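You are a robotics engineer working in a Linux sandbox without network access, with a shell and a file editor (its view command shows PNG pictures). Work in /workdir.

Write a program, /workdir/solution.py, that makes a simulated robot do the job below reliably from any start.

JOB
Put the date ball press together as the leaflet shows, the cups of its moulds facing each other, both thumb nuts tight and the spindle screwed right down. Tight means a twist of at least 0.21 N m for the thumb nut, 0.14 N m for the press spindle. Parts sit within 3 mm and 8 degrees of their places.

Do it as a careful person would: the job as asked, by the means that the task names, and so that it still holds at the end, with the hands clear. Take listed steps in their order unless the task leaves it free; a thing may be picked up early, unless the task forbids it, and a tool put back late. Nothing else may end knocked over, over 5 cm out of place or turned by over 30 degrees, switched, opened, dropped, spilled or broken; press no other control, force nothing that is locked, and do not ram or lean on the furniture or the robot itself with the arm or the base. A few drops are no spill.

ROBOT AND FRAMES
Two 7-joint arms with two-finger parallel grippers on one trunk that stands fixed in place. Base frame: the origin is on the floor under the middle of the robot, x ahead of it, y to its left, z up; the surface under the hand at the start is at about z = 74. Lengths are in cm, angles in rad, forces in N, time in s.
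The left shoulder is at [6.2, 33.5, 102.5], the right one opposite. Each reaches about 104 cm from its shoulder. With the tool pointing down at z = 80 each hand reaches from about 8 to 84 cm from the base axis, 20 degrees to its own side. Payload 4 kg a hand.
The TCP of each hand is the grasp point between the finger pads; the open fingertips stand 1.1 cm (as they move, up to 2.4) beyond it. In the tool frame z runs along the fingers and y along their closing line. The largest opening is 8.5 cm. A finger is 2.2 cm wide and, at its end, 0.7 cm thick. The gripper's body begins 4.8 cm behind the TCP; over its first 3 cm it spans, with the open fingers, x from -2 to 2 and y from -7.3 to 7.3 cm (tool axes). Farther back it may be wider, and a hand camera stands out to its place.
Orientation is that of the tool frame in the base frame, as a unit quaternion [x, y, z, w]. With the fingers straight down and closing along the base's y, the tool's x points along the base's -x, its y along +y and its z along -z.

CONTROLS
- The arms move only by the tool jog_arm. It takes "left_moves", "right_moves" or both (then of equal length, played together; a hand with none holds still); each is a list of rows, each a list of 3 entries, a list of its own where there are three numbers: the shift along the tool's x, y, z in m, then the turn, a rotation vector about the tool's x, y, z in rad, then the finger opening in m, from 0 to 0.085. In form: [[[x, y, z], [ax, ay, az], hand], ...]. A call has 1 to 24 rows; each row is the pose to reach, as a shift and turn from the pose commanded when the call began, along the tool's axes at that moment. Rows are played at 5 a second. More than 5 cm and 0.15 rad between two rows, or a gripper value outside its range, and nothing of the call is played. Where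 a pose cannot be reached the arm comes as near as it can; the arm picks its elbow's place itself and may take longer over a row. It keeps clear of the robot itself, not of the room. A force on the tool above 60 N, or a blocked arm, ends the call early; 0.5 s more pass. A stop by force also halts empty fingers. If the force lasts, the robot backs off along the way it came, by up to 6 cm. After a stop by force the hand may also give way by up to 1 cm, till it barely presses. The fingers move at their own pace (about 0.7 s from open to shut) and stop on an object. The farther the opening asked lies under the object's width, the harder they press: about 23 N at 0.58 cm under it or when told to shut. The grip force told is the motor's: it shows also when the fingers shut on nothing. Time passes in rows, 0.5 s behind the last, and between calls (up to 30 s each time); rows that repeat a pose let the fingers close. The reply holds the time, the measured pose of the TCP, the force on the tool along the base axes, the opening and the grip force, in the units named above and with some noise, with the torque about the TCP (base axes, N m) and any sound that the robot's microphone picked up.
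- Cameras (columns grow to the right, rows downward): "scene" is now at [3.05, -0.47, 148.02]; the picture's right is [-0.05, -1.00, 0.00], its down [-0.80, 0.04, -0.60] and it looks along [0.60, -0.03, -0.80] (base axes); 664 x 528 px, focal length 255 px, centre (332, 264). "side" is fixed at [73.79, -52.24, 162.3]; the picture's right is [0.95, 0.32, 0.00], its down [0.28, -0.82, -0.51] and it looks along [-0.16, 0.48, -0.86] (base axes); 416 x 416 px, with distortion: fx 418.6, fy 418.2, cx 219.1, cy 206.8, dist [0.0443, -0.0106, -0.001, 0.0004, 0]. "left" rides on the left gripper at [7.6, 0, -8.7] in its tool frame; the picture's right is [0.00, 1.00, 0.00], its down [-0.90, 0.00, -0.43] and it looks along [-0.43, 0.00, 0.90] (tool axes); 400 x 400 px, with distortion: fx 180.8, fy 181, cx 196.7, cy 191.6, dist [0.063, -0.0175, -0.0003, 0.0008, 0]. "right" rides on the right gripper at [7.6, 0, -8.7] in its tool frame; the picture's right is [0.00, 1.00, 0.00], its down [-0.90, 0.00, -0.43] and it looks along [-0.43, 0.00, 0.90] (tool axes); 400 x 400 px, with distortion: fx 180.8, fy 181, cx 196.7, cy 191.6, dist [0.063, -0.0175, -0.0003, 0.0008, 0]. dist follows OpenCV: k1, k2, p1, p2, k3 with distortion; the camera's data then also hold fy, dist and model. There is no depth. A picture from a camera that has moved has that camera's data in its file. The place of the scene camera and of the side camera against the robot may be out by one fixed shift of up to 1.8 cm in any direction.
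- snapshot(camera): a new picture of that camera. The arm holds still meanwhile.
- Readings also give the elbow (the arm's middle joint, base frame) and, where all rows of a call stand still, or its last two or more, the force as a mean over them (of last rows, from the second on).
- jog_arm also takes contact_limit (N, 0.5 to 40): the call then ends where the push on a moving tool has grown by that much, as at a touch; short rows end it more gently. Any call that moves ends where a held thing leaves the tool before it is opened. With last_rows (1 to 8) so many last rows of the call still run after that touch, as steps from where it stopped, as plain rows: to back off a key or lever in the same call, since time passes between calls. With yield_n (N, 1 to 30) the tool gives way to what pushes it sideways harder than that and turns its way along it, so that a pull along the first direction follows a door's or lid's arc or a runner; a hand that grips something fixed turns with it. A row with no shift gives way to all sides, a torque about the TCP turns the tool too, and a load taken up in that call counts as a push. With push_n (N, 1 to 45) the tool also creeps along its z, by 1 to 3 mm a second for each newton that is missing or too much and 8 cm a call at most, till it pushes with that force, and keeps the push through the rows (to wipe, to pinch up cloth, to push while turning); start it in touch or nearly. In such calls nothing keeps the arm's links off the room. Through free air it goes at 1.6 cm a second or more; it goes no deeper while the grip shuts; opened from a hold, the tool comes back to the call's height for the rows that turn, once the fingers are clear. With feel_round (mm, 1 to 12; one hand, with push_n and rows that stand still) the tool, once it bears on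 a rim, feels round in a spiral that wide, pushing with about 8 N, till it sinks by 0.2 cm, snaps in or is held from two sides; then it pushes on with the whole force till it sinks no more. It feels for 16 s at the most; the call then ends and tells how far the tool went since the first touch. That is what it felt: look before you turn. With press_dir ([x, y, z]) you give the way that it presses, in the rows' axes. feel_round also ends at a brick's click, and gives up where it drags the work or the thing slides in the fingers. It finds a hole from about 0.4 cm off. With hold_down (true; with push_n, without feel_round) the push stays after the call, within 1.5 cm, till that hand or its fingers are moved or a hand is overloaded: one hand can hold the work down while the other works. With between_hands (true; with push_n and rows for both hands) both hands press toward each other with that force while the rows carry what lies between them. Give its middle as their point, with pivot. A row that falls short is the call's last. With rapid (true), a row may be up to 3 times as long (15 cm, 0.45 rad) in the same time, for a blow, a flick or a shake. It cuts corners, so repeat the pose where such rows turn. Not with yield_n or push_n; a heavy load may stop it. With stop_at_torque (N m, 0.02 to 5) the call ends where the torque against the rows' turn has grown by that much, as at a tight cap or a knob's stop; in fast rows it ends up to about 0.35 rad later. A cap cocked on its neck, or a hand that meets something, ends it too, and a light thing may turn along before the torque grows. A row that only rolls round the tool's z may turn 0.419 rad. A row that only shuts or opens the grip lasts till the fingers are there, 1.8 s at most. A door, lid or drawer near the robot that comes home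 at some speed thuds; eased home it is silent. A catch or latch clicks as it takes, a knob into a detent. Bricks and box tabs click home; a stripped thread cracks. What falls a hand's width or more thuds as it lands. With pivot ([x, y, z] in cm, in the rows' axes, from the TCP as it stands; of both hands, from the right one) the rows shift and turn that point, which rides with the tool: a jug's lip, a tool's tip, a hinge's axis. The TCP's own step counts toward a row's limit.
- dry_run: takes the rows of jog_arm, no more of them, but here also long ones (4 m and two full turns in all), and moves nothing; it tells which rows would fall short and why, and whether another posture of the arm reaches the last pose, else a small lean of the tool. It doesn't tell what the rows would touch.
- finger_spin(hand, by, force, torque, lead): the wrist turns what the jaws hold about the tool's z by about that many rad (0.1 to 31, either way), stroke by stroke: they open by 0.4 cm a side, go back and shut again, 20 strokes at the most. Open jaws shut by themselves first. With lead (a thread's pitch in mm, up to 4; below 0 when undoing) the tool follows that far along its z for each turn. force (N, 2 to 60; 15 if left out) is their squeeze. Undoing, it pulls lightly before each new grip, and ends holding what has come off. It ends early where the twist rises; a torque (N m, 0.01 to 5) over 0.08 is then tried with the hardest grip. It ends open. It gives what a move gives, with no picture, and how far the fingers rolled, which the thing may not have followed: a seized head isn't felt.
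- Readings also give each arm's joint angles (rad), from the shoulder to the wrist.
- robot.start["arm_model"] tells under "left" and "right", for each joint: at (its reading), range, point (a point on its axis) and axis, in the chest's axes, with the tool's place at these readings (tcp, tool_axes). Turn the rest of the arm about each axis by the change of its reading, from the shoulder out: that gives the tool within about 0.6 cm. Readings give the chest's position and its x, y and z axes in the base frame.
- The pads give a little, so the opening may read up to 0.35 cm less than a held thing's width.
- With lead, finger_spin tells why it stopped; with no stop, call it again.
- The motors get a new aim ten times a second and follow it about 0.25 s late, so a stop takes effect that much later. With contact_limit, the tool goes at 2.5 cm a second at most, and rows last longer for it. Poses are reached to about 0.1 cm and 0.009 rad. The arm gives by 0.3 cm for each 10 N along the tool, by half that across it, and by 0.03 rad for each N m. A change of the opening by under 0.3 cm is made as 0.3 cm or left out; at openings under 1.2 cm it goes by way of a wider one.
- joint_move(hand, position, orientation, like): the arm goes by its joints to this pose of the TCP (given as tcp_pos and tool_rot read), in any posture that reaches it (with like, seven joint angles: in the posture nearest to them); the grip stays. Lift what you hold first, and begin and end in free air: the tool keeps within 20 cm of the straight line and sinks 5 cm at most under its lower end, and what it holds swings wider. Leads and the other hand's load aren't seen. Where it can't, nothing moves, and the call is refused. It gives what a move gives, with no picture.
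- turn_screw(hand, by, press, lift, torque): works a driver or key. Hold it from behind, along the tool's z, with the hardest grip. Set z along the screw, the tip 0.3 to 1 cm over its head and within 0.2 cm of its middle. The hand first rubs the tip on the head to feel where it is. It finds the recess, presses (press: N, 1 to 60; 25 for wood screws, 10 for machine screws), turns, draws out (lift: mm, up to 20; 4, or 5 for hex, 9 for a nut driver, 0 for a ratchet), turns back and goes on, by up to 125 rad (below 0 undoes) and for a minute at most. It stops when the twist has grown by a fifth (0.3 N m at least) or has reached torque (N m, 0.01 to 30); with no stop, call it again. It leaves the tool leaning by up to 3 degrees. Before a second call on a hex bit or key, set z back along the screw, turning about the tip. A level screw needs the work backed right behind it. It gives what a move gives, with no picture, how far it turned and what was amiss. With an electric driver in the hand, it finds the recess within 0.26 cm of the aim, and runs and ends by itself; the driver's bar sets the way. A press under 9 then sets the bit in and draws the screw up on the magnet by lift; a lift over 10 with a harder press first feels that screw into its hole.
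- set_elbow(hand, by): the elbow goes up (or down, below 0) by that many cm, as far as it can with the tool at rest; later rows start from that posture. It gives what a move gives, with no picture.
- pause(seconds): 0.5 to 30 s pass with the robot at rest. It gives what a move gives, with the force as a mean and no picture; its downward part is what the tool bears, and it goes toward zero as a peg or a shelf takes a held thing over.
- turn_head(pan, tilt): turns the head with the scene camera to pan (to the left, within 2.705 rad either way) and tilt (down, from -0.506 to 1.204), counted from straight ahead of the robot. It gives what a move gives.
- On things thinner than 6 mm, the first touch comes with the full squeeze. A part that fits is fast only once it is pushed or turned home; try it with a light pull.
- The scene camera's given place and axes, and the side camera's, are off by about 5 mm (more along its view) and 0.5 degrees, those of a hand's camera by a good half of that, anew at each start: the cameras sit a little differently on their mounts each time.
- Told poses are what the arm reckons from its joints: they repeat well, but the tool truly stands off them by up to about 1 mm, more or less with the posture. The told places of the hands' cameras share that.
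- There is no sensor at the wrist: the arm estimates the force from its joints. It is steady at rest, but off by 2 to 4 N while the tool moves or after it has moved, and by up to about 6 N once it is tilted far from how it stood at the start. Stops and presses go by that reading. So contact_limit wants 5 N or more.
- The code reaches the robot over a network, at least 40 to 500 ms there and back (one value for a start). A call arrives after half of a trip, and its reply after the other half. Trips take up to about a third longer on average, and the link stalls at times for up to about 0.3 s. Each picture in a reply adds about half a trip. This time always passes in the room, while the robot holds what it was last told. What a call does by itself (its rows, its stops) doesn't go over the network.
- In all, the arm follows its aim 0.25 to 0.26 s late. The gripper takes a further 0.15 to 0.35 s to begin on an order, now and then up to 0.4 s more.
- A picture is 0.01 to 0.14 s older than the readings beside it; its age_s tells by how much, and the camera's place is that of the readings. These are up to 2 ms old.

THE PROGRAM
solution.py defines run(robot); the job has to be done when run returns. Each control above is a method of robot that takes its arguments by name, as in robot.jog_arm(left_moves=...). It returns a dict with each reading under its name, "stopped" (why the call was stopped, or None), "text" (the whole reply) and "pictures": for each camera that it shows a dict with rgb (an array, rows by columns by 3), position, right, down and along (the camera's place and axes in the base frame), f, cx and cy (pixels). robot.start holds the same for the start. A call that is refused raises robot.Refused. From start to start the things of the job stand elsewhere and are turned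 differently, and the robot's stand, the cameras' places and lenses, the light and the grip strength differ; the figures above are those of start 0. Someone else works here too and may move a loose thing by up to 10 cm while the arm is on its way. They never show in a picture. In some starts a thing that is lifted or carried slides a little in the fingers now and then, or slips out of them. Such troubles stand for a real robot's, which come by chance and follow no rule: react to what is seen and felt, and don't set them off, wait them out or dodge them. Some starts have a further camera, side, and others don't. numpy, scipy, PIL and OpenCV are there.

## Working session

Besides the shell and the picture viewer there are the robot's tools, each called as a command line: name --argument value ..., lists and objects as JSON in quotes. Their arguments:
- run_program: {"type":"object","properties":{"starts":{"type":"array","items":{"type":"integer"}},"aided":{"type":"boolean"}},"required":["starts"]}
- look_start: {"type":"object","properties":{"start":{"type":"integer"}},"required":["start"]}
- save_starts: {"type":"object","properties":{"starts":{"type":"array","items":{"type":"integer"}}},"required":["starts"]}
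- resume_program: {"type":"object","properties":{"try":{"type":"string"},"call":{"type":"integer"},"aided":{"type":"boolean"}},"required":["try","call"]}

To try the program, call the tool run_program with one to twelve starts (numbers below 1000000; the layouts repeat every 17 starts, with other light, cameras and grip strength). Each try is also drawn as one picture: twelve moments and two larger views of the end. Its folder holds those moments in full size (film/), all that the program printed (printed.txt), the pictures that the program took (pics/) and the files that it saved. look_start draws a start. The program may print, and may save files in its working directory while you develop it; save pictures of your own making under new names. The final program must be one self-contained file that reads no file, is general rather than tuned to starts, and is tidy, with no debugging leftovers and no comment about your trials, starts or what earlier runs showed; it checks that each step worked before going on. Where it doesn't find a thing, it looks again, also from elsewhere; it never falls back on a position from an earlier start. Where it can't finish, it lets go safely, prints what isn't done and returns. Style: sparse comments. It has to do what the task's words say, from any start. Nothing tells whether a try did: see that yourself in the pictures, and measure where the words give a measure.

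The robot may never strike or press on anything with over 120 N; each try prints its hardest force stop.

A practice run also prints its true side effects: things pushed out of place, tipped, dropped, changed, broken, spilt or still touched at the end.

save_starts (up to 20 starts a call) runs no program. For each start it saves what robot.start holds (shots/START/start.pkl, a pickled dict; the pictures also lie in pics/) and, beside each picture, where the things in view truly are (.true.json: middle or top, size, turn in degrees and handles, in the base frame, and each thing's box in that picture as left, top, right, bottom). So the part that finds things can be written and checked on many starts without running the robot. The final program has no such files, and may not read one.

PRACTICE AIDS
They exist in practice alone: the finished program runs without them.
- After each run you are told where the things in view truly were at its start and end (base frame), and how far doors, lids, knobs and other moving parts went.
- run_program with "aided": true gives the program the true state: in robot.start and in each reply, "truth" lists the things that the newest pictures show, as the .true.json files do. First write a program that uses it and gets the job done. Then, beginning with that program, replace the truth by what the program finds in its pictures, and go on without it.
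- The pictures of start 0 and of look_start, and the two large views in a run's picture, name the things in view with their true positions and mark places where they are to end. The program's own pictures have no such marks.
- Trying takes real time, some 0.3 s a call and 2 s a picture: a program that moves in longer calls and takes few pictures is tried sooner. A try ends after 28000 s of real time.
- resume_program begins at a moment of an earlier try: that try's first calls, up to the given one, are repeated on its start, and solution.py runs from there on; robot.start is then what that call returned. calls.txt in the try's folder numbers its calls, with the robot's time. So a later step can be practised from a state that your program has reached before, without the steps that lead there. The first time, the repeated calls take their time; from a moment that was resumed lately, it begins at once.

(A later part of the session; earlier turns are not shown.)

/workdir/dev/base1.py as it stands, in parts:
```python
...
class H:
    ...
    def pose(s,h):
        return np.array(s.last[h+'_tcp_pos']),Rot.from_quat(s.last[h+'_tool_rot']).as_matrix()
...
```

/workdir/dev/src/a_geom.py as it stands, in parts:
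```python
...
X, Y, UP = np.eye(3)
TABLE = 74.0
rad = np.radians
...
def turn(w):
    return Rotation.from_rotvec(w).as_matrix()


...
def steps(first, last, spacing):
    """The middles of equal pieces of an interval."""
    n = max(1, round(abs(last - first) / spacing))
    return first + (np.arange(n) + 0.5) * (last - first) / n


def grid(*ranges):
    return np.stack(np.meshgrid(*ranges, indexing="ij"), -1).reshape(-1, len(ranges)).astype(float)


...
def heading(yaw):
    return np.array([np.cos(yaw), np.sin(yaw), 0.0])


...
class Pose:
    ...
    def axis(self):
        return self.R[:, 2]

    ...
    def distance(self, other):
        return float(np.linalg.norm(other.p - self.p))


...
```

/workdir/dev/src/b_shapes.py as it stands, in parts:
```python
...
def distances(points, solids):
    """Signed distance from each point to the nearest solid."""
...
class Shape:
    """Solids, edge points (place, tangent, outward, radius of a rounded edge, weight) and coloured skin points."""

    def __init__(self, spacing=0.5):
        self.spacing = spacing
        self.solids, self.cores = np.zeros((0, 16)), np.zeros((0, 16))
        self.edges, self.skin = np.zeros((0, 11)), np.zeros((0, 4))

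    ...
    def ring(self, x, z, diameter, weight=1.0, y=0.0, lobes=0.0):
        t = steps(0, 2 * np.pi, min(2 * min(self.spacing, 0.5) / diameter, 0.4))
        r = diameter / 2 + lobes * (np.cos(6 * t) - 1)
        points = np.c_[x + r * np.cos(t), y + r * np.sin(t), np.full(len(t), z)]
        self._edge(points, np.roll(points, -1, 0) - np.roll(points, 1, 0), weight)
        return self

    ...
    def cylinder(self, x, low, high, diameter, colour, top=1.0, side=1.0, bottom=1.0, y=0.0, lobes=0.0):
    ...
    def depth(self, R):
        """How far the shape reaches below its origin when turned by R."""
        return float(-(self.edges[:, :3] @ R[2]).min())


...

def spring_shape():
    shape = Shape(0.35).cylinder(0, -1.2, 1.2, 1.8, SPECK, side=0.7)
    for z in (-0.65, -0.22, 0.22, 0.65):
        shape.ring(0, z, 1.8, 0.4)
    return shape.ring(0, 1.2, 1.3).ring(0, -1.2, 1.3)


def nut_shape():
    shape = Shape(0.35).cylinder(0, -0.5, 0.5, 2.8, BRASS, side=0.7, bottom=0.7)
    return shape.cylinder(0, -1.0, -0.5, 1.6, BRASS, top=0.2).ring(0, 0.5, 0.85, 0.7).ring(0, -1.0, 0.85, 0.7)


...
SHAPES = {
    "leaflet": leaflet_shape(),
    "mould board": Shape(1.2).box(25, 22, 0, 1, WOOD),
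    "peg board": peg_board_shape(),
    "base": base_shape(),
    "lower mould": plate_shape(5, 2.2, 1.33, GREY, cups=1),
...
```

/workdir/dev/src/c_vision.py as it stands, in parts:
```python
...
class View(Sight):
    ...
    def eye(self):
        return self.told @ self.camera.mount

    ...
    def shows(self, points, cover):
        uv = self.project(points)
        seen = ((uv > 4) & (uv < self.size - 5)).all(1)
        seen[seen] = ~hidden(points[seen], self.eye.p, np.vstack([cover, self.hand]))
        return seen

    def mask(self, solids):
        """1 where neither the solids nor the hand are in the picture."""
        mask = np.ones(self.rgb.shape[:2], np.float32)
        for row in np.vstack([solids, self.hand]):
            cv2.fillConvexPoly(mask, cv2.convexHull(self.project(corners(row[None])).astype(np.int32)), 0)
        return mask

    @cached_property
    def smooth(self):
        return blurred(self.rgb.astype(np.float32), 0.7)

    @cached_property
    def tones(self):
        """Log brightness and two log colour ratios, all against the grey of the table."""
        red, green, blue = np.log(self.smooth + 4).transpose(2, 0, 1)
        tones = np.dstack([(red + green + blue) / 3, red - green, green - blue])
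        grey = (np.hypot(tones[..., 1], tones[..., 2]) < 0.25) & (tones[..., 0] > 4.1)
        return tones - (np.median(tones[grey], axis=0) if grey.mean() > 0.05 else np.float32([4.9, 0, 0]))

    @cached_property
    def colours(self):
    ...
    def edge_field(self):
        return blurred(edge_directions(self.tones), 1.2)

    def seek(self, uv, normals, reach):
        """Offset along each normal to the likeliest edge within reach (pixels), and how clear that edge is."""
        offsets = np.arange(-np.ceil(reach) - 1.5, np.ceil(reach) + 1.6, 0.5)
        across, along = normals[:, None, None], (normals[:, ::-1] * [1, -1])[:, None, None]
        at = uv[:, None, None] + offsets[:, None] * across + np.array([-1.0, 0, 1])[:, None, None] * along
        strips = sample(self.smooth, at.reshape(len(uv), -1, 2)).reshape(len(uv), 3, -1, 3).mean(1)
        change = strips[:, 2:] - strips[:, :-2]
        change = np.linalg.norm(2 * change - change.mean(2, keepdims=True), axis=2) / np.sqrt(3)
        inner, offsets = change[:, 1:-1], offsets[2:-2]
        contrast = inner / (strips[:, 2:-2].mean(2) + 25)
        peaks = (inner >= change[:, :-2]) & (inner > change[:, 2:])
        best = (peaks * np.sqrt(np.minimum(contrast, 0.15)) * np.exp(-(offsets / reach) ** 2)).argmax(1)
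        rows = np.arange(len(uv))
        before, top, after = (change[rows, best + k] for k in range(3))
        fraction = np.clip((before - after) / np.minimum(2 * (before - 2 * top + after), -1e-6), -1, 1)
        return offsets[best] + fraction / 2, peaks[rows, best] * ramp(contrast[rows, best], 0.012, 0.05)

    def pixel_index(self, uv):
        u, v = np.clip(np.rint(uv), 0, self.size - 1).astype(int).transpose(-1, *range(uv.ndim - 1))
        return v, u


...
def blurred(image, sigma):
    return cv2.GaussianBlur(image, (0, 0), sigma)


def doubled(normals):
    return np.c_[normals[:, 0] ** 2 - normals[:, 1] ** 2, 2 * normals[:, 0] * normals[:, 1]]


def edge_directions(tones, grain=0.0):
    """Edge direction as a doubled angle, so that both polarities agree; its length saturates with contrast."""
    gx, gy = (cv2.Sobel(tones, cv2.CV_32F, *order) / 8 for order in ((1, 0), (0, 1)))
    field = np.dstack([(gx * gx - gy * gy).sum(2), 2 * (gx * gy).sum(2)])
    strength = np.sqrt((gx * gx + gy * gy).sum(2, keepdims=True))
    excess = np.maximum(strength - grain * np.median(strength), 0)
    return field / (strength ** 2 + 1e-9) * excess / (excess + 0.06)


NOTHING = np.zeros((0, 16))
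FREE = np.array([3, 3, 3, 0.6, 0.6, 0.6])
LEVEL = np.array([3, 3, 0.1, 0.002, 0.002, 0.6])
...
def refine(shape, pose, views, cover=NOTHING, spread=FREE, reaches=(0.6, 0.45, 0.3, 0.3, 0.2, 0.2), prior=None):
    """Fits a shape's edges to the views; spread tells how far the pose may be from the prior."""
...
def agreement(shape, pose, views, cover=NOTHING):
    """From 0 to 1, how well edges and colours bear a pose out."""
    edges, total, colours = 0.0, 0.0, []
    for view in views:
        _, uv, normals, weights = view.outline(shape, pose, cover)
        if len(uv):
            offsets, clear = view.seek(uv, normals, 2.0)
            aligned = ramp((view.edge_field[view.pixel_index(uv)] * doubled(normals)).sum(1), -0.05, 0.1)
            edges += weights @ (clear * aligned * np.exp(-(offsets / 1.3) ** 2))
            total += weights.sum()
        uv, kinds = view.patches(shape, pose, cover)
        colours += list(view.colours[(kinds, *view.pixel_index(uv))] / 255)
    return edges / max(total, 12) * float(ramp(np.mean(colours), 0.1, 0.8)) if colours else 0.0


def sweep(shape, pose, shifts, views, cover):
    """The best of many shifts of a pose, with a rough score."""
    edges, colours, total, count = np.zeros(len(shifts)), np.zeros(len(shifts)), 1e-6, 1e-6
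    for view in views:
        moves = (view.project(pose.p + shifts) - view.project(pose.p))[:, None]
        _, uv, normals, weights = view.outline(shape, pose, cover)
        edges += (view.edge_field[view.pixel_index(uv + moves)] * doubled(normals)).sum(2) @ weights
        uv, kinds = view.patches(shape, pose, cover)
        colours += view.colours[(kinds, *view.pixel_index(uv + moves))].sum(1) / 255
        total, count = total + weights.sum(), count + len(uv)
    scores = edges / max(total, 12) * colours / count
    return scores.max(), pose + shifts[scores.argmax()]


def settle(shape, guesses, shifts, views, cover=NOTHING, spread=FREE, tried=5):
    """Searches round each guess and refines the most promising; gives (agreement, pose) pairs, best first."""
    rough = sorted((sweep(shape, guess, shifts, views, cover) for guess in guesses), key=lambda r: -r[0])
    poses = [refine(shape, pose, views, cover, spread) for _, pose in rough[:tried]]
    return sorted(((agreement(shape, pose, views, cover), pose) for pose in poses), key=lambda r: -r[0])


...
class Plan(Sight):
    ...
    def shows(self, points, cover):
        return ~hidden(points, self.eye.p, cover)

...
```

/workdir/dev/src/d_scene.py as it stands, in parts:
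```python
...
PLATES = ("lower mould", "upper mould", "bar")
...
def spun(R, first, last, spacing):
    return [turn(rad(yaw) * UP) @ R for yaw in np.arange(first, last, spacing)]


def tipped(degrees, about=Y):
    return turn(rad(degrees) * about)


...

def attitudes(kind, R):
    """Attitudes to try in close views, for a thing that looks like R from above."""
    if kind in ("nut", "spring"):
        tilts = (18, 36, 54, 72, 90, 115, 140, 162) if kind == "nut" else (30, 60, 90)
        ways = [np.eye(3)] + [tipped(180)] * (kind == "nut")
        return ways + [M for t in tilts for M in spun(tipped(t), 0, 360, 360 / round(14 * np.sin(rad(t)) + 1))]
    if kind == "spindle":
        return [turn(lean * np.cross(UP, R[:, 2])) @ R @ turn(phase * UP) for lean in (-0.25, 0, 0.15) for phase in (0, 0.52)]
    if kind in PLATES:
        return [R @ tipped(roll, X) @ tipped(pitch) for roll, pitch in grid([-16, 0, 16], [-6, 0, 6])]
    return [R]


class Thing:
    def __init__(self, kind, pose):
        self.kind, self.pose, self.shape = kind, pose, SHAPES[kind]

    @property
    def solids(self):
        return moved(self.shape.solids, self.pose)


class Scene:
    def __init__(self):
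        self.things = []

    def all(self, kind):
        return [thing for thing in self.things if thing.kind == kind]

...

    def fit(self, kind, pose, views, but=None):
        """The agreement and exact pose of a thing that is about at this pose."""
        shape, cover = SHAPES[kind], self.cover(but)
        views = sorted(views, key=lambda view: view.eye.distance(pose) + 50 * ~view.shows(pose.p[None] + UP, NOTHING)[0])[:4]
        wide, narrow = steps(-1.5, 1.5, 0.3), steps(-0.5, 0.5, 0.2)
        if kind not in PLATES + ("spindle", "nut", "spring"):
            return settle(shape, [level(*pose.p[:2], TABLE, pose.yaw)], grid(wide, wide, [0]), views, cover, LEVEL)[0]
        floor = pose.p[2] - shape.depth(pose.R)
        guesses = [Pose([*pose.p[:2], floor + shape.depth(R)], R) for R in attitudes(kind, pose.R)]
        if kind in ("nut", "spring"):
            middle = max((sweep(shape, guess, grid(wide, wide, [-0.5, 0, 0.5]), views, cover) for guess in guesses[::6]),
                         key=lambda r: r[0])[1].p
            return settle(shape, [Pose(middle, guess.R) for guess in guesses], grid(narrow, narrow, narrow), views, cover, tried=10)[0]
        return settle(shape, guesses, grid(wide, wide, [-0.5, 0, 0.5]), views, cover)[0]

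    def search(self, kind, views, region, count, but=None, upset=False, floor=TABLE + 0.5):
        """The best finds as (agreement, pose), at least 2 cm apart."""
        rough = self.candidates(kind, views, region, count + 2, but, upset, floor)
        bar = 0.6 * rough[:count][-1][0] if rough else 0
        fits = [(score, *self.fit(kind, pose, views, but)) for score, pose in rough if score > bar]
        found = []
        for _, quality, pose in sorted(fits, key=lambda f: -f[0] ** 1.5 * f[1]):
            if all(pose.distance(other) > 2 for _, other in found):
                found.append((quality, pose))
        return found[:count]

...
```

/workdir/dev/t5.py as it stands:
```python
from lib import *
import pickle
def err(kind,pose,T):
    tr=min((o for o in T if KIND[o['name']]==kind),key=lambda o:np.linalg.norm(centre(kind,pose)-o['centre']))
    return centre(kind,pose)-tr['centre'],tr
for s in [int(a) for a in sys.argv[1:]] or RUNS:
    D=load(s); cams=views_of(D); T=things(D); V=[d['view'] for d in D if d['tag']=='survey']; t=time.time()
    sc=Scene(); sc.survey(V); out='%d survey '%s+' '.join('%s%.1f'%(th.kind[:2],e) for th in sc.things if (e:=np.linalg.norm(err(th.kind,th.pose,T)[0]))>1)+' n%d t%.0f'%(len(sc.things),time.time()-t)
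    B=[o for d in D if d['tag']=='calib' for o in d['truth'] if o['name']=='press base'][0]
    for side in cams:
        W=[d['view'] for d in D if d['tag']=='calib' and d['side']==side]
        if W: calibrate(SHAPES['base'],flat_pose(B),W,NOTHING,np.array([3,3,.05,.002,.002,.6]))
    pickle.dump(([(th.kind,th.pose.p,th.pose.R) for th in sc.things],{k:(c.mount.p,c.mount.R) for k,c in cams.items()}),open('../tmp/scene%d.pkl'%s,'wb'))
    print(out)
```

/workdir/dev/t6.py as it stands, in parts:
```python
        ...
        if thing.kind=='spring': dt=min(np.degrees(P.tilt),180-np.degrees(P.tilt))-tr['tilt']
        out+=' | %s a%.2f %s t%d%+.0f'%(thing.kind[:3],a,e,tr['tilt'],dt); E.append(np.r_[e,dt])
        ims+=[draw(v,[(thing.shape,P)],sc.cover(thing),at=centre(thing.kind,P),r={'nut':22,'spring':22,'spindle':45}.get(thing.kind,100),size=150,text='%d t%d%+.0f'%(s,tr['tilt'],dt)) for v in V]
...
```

```bash
cd /workdir/dev; python - <<'EOF'
p='src/b_shapes.py'; s=open(p).read()
a=s.index('def spring_shape'); b=s.index('def nut_shape')
s=s[:a]+'''def spring_shape():
    shape = Shape(0.3, coiled=True).cylinder(0, -1.2, 1.2, 1.75, SPECK, top=0.6, side=0.3, bottom=0.6)
    for z in steps(-1.1, 1.1, 0.25):
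        shape.ring(0, z, 1.75)
    return shape.ring(0, 1.2, 1.25, 0.6).ring(0, -1.2, 1.25, 0.6)


'''+s[b:]
s=s.replace('''    def __init__(self, spacing=0.5):
        self.spacing = spacing''','''    def __init__(self, spacing=0.5, coiled=False):
        self.spacing, self.coiled = spacing, coiled''')
open(p,'w').write(s)

p='src/c_vision.py'; s=open(p).read()
s=s.replace('''    def seek(self''','''    @cached_property
    def coil_field(self):
        light = np.log(self.rgb.astype(np.float32) + 4).mean(2)
        return blurred(edge_directions(np.dstack([2 * (light - blurred(light, 1.2)), 0 * light])), 1.2)

    def seek(self''')
s=s.replace('''def edge_directions(''','''def thinned(uv, weights):
    """Weights by which edge points that fall together count once."""
    return weights / np.exp(-((uv[:, None] - uv) ** 2).sum(2) / 3.4).sum(1)


def edge_directions(''')
s=s.replace('''            offsets, clear = view.seek(uv, normals, 2.0)
''','''            weights, (offsets, clear) = thinned(uv, weights), view.seek(uv, normals, 2.0)
''')
s=s.replace('''        edges += (view.edge_field[view.pixel_index(uv + moves)] * doubled(normals)).sum(2) @ weights
''','''        weights, field = thinned(uv, weights), view.coil_field if shape.coiled else view.edge_field
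        edges += (field[view.pixel_index(uv + moves)] * doubled(normals)).sum(2) @ weights
''')
s=s.replace('''    poses = [refine(shape, pose, views, cover, spread) for _, pose in rough[:tried]]
''','''    if shape.coiled:
        fine = [sweep(shape, pose, shifts / 5, views, cover) for _, pose in rough[:tried]]
        return sorted(((min(2.5 * score, 1.0), pose) for score, pose in fine), key=lambda r: -r[0])
    poses = [refine(shape, pose, views, cover, spread) for _, pose in rough[:tried]]
''')
open(p,'w').write(s)

p='src/d_scene.py'; s=open(p).read()
a=s.index('def attitudes'); b=s.index('class Thing')
s=s[:a]+'''def attitudes(kind, R):
    """Steady and leaning attitudes to try for a thing that looks like R from above."""
    if kind == "spring":
        return [np.eye(3)] + spun(tipped(90), 0, 180, 6), spun(tipped(30), 0, 360, 36) + spun(tipped(62), 0, 360, 24)
    if kind == "nut":
        leaning = [M for t in (18, 36, 54, 72, 115, 140, 162) for M in spun(tipped(t), 0, 360, 24 / np.sin(rad(t)))]
        return [np.eye(3), tipped(180)] + spun(tipped(90), 0, 360, 18), leaning
    if kind == "spindle":
        steady = [R @ turn(phase * UP) for phase in (0, 0.35, 0.7)]
        return steady, [turn(lean * np.cross(UP, R[:, 2])) @ M for lean in (-0.3, 0, 0.2) for M in steady]
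    if kind in PLATES:
        return [R], [R @ tipped(roll, X) @ tipped(pitch) for roll, pitch in grid([-16, 0, 16], [-6, 0, 6])]
    return [R], []


'''+s[b:]
a=s.index('    def fit(self'); b=s.index('    def search(self')
s=s[:a]+'''    def floors(self, point, but=None):
        """The heights of the broad surfaces at and round a point."""
        solids, heights = self.solids(but), np.arange(TABLE + 0.05, TABLE + 13, 0.1)
        solids = solids[solids[:, 12:14].min(1) > 1.2]
        inside = distances(grid(point[0] + 0.7 * np.arange(-1, 2), point[1] + 0.7 * np.arange(-1, 2), heights), solids) < 0
        return set(np.round(np.where(inside.reshape(9, -1), heights + 0.05, TABLE).max(1), 1))

    def propped(self, shape, pose, but=None):
        points = pose(shape.edges[:, :3])
        return distances(points[points[:, 2] > points[:, 2].min() + 0.6], self.solids(but)).min(initial=1) < 0.4

    def fit(self, kind, pose, views, but=None):
        """The agreement and exact pose of a thing that is about at this pose."""
        shape, cover = SHAPES[kind], self.cover(but)
        views = sorted(views, key=lambda view: view.eye.distance(pose) + 50 * ~view.shows(pose.p[None] + UP, NOTHING)[0])[:4]
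        steady, leaning = attitudes(kind, pose.R)
        floors = self.floors(pose.p, but) if leaning else {TABLE}
        floors |= {TABLE, TABLE + 1} if leaning and not self.all("peg board") else set()
        span = steps(-1.5, 1.5, 0.25)
        guesses = [Pose([*pose.p[:2], floor + shape.depth(R)], R) for R in steady for floor in floors]
        fits = settle(shape, guesses, grid(span, span, [0]), views, cover, LEVEL)
        guesses = [Pose([*pose.p[:2], min(floors) + 0.3 + shape.depth(R)], R) for R in leaning]
        for quality, fitted in settle(shape, guesses, grid(span, span, [-0.3, 0.2, 0.7]), views, cover):
            likely = shape.spacing > 0.4 or self.propped(shape, fitted, but)
            fits.append((quality * (0.92 - 0.1 * shape.coiled if likely else 0.7), fitted))
        return max(fits, key=lambda f: f[0])

'''+s[b:]
open(p,'w').write(s)
s=open('t5.py').read()
s=s.replace("    pickle.dump(","    for th in sc.things:\n        if not th.shape.coiled and th.kind!='nut': th.pose=refine(th.shape,th.pose,V,sc.cover(th),LEVEL if th.pose.tilt<.01 else FREE)\n    out+=' after '+' '.join('%s%.1f'%(th.kind[:2],e) for th in sc.things if (e:=np.linalg.norm(err(th.kind,th.pose,T)[0]))>.35)\n    pickle.dump(")
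open('t5.py','w').write(s)
s=open('t6.py').read()
s=s.replace("        out+=' | %s","        if thing.kind=='spring' and tr['tilt']: dt=np.degrees(np.arccos(abs(P.axis@heading(rad(tr['yaw']+90)))))\n        out+=' | %s")
open('t6.py','w').write(s)
EOF
python t5.py 21 30 34 35 36 37 39 > ../tmp/a.txt & python t5.py 40 41 44 45 47 48 50 > ../tmp/b.txt; wait; cat ../tmp/a.txt ../tmp/b.txt
python t6.py nut > ../tmp/a.txt & python t6.py spring > ../tmp/b.txt; wait; cat ../tmp/a.txt ../tmp/b.txt
```

```text
21 survey ba56.9 nu43.5 sp47.7 n12 t24 after ba56.6 nu0.5 nu43.5 sp0.9 sp47.7
30 survey up1.1 sp1.3 nu1.1 nu1.2 pe1.1 sp1.7 n12 t20 after ba0.4 up0.4 lo0.5 mo0.5 sp1.1 nu1.1 nu1.2 pe0.5 sp0.8 sp1.7
34 survey sp1.4 n12 t19 after nu0.6 nu0.6 sp0.6 sp1.4
35 survey le1.2 n12 t21 after le1.0 sp0.4 nu0.4 nu0.5
36 survey  n12 t21 after sp0.4
37 survey sp2.2 n12 t18 after nu0.4 sp2.2
39 survey sp1.5 n12 t22 after mo0.4 sp0.8 nu0.9 nu0.8 sp0.5 sp1.5
40 survey  n12 t19 after sp0.4
41 survey sp55.3 n12 t21 after nu0.4 nu0.4 sp55.3 sp0.4
44 survey sp2.3 n12 t20 after sp2.3
45 survey sp2.2 n12 t21 after nu0.5 nu0.6 sp0.4 sp2.2
47 survey  n12 t20 after sp0.5
48 survey  n12 t19 after sp0.6
50 survey sp1.1 n12 t23 after lo0.4 mo0.4 nu0.7 nu0.6 sp1.1 sp0.4
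21  | nut a0.83 [0.08 0.01 0.08] t0+0 | nut a0.00 [13.32 35.22 -0.95] t0+0 3
30  | nut a0.77 [-0.01 -0.06 -0.35] t0+0 | nut a0.74 [-0.01 -0.12 -0.32] t0+0 2
34  | nut a0.69 [ 0.01 -0.02 -0.1 ] t0+0 | nut a0.63 [ 0.03 -0.04 -0.12] t0+0 2
35  | nut a0.69 [-0.02  0.   -0.1 ] t0+0 | nut a0.69 [-0.07 -0.04 -0.11] t0+0 2
36  | nut a0.76 [ 0.01 -0.09 -0.19] t0+0 | nut a0.73 [-0.   -0.08 -0.15] t0+0 2
37  | nut a0.73 [ 0.07 -0.01 -0.13] t0+0 | nut a0.64 [ 0.07 -0.06 -0.17] t54+3 2
39  | nut a0.78 [-0.19  0.1  -0.15] t0+0 | nut a0.81 [-0.21  0.14 -0.16] t0+0 2
40  | nut a0.66 [ 0.17 -0.02 -0.18] t0+0 | nut a0.66 [ 0.18  0.01 -0.25] t0+0 2
41  | nut a0.73 [ 0.03  0.09 -0.02] t0+0 | nut a0.60 [-0.    0.12 -0.14] t18-2 2
44  | nut a0.69 [ 0.07  0.01 -0.13] t0+0 | nut a0.67 [ 0.12  0.03 -0.04] t16+4 2
45  | nut a0.69 [ 0.07 -0.01 -0.08] t0+0 | nut a0.68 [ 0.02  0.02 -0.06] t0+0 2
47  | nut a0.80 [ 0.1   0.08 -0.01] t0+0 | nut a0.76 [ 0.08  0.04 -0.06] t0+0 2
48  | nut a0.75 [ 0.11  0.17 -0.13] t0+0 | nut a0.69 [ 0.04  0.07 -0.19] t51+5 2
50  | nut a0.67 [-0.11 -0.06  0.07] t0+0 | nut a0.36 [-0.02 -0.05  0.04] t90-0 2
[ 0.5   1.27 -0.15  0.36] [2.47 6.53 0.18 1.36]
21  | spr a0.89 [0.2  0.05 0.  ] t0+0 | spr a0.01 [18.4  34.1  -0.34] t0+90 1
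30  | spr a0.47 [-0.05  0.    0.  ] t0+0 | spr a0.53 [ 0.05 -0.05 -0.4 ] t0+0 2
34  | spr a0.37 [ 0.05 -0.1  -0.2 ] t0+0 | spr a0.35 [ 0.05 -0.15 -0.3 ] t0+0 2
35  | spr a0.45 [ 0.05 -0.05 -0.2 ] t0+0 | spr a0.45 [-0.05 -0.05 -0.04] t90+2 2
36  | spr a0.47 [-0.05 -0.15 -0.3 ] t0+0 | spr a0.61 [ 0.1  -0.05  0.  ] t0+0 2
37  | spr a0.69 [ 0.1  -0.05  0.  ] t0+0 | spr a0.71 [ 0.2  -0.05 -0.04] t90+0 2
39  | spr a0.58 [-0.2   0.15 -0.2 ] t0+0 | spr a0.58 [-0.1   0.05 -0.04] t90+6 3
40  | spr a0.27 [ 0.25 -0.1  -0.2 ] t0+0 | spr a0.09 [ 0.   -0.05 -0.04] t90+5 3
41  | none | spr a0.31 [0.05 0.15 0.  ] t0+0 1
44  | spr a0.43 [ 0.05 -0.1  -0.2 ] t0+0 | spr a0.66 [ 0.2  -0.05 -0.04] t90+1 3
45  | spr a0.70 [ 0.1 -0.1  0. ] t0+0 | spr a0.39 [ 0.    0.   -0.04] t90+3 2
47  | spr a0.63 [0.1 0.1 0. ] t0+0 | spr a0.51 [ 0.15 -0.05 -0.2 ] t0+0 2
48  | spr a0.54 [ 0.15  0.1  -0.3 ] t0+0 | spr a0.74 [ 0.25  0.1  -0.04] t90+1 2
50  | spr a0.93 [-0.1  -0.   -0.04] t90+3 | spr a0.57 [ 0.05 -0.05  0.  ] t0+0 2
[ 0.74  1.24 -0.12  4.11] [ 3.46  6.44  0.13 16.92]
```

```bash
cd /workdir/dev; sed -i 's/^LEVEL = .*/LEVEL = np.array([3, 3, 0.02, 0.001, 0.001, 0.6])/' src/c_vision.py; sed -i 's/key=lambda f: -f\[0\] \*\* 1.5 \* f\[1\])/key=lambda f: -f[0] ** (2 if kind == "spring" else 0.5) * f[1])/' src/d_scene.py
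python t5.py 21 30 34 35 36 37 39 > ../tmp/a.txt & python t5.py 40 41 44 45 47 48 50 > ../tmp/b.txt; wait; cat ../tmp/a.txt ../tmp/b.txt
python t6.py spindle,base > ../tmp/a.txt & python t6.py "bar,lower mould,upper mould" > ../tmp/b.txt; wait; cat ../tmp/a.txt ../tmp/b.txt
```

```text
21 survey sp1.0 n12 t19 after ba0.4 nu0.6 nu0.5 sp1.0
30 survey up1.1 sp1.3 nu1.2 nu1.2 sp1.1 n12 t23 after up1.1 lo0.4 sp1.1 nu1.2 nu1.2 sp0.8 sp1.1
34 survey sp1.3 n12 t22 after nu0.6 nu0.6 sp0.5 sp1.3
35 survey le1.1 n12 t20 after le1.0 sp0.4 nu0.4 nu0.5
36 survey  n12 t18 after sp0.4
37 survey sp2.2 n12 t16 after nu0.4 sp2.2
39 survey sp1.0 sp1.5 n12 t20 after lo0.5 sp1.0 nu1.0 nu1.0 sp1.5
40 survey sp2.6 n12 t17 after sp2.6
41 survey sp55.2 n12 t23 after nu0.4 sp55.2 sp0.4
44 survey pe55.6 sp1.0 sp2.3 n12 t24 after pe55.7 sp1.0 sp2.3
45 survey sp1.3 sp2.2 n12 t21 after nu0.5 nu0.5 sp1.3 sp2.2
47 survey  n12 t17 after sp0.5
48 survey  n12 t17 after sp0.4 sp0.4
50 survey sp1.1 sp2.7 n12 t20 after lo0.4 mo0.4 nu0.5 nu0.5 sp1.1 sp2.7
21  | bas a0.75 [ 0.12 -0.11 -0.23] t0+0 | spi a0.29 [0.15 0.03 1.43] t0+2 1
30  | bas a0.89 [ 0.01 -0.07 -0.26] t0+0 | spi a0.65 [-0.06 -0.12 -0.24] t95-2 1
34  | bas a0.77 [ 0.13 -0.04 -0.24] t0+0 | spi a0.56 [ 0.   -0.   -0.07] t0+3 1
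35  | bas a0.75 [ 0.06  0.07 -0.23] t0+0 | spi a0.57 [-0.08 -0.08 -0.05] t95+0 1
36  | bas a0.74 [ 0.13  0.01 -0.24] t0+0 | spi a0.50 [-0.03 -0.09  0.21] t0+1 1
37  | bas a0.86 [ 0.09  0.04 -0.23] t0+0 | spi a0.68 [ 0.04  0.02 -0.23] t95-2 1
39  | bas a0.81 [ 0.07 -0.07 -0.22] t0+0 | spi a0.35 [-0.14 -0.01  1.08] t0+4 1
40  | bas a0.81 [ 0.17  0.01 -0.24] t0+0 | spi a0.59 [ 0.23  0.01 -0.07] t95-2 1
41  | bas a0.76 [-0.06  0.08 -0.22] t0+0 | spi a0.58 [ 0.08  0.13 -0.12] t95-2 1
44  | bas a0.69 [ 0.18  0.08 -0.24] t0+0 | spi a0.47 [ 0.12 -0.01 -0.1 ] t95+1 1
45  | bas a0.83 [-0.03  0.08 -0.23] t0+0 | spi a0.63 [ 0.08  0.04 -0.14] t95-2 2
47  | bas a0.77 [ 0.3  -0.02 -0.24] t0+0 | spi a0.71 [ 0.09  0.08 -0.13] t95-2 1
48  | bas a0.82 [ 0.05  0.14 -0.24] t0+0 | spi a0.21 [-0.57 -0.06  2.2 ] t0+0 1
50  | bas a0.73 [ 0.07 -0.11 -0.22] t0+0 | spi a0.38 [-0.   -0.14  0.92] t0+4 1
[ 0.04 -0.    0.05  0.1 ] [0.15 0.08 0.59 1.55]
21  | upp a0.85 [0.02 0.04 0.04] t0+0 | low a0.82 [0.01 0.09 0.02] t5-0 | bar a0.66 [0.11 0.06 0.05] t19-3 3
30  | upp a0.88 [ 0.09 -0.21 -0.08] t0+0 | low a0.86 [ 0.13 -0.21 -0.31] t0+1 | bar a0.75 [ 0.18 -0.19 -0.09] t0+0 3
34  | upp a0.86 [ 0.   -0.05 -0.03] t0+0 | low a0.85 [ 0.05 -0.03 -0.02] t5+1 | bar a0.79 [-0.01 -0.11  0.13] t0+4 3
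35  | upp a0.94 [ 0.05  0.06 -0.03] t0+0 | low a0.90 [0.05 0.02 0.05] t5-0 | bar a0.78 [0.09 0.05 0.16] t7-1 3
36  | upp a0.93 [ 0.13  0.03 -0.04] t0+0 | low a0.90 [ 0.11  0.02 -0.02] t5-0 | bar a0.82 [ 0.12 -0.03 -0.09] t0+0 3
37  | upp a0.84 [ 0.01 -0.03 -0.04] t0+0 | low a0.84 [ 0.03 -0.04 -0.06] t4-0 | bar a0.78 [0.05 0.03 0.1 ] t7-3 3
39  | upp a0.94 [-0.01 -0.03  0.02] t0+0 | low a0.97 [-0.03 -0.04 -0.04] t0+0 | bar a0.81 [ 0.03 -0.03  0.01] t0+0 3
40  | upp a0.88 [0.04 0.07 0.05] t0+0 | low a0.96 [ 0.11  0.04 -0.01] t0+0 | bar a0.79 [0.04 0.1  0.03] t7-3 3
41  | upp a0.90 [-0.09  0.02  0.05] t0+0 | low a0.89 [0.   0.02 0.05] t5+0 | bar a0.76 [-0.01  0.05  0.11] t0+9 3
44  | upp a0.93 [0.04 0.04 0.04] t0+0 | low a0.86 [-0.03  0.1  -0.03] t4-0 | bar a0.77 [0.11 0.12 0.12] t20-2 2
45  | upp a0.87 [-0.07  0.14  0.05] t0+0 | low a0.91 [-0.06  0.14  0.  ] t13-0 | bar a0.81 [ 0.04  0.08 -0.08] t0+0 3
47  | upp a0.94 [-0.02  0.15 -0.03] t0+0 | low a0.94 [-0.03  0.15 -0.01] t0+0 | bar a0.72 [ 0.12  0.1  -0.08] t0+0 2
48  | upp a0.92 [-0.01  0.1   0.04] t0+0 | low a0.96 [-0.01  0.08  0.01] t0+0 | bar a0.82 [-0.    0.06  0.19] t0+2 2
50  | upp a0.86 [-0.07 -0.21 -0.03] t0+0 | low a0.90 [-0.11 -0.14  0.02] t9+1 | bar a0.70 [-0.05 -0.17  0.09] t15-1 2
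[0.03 0.01 0.01 0.09] [0.07 0.1  0.08 1.79]
```

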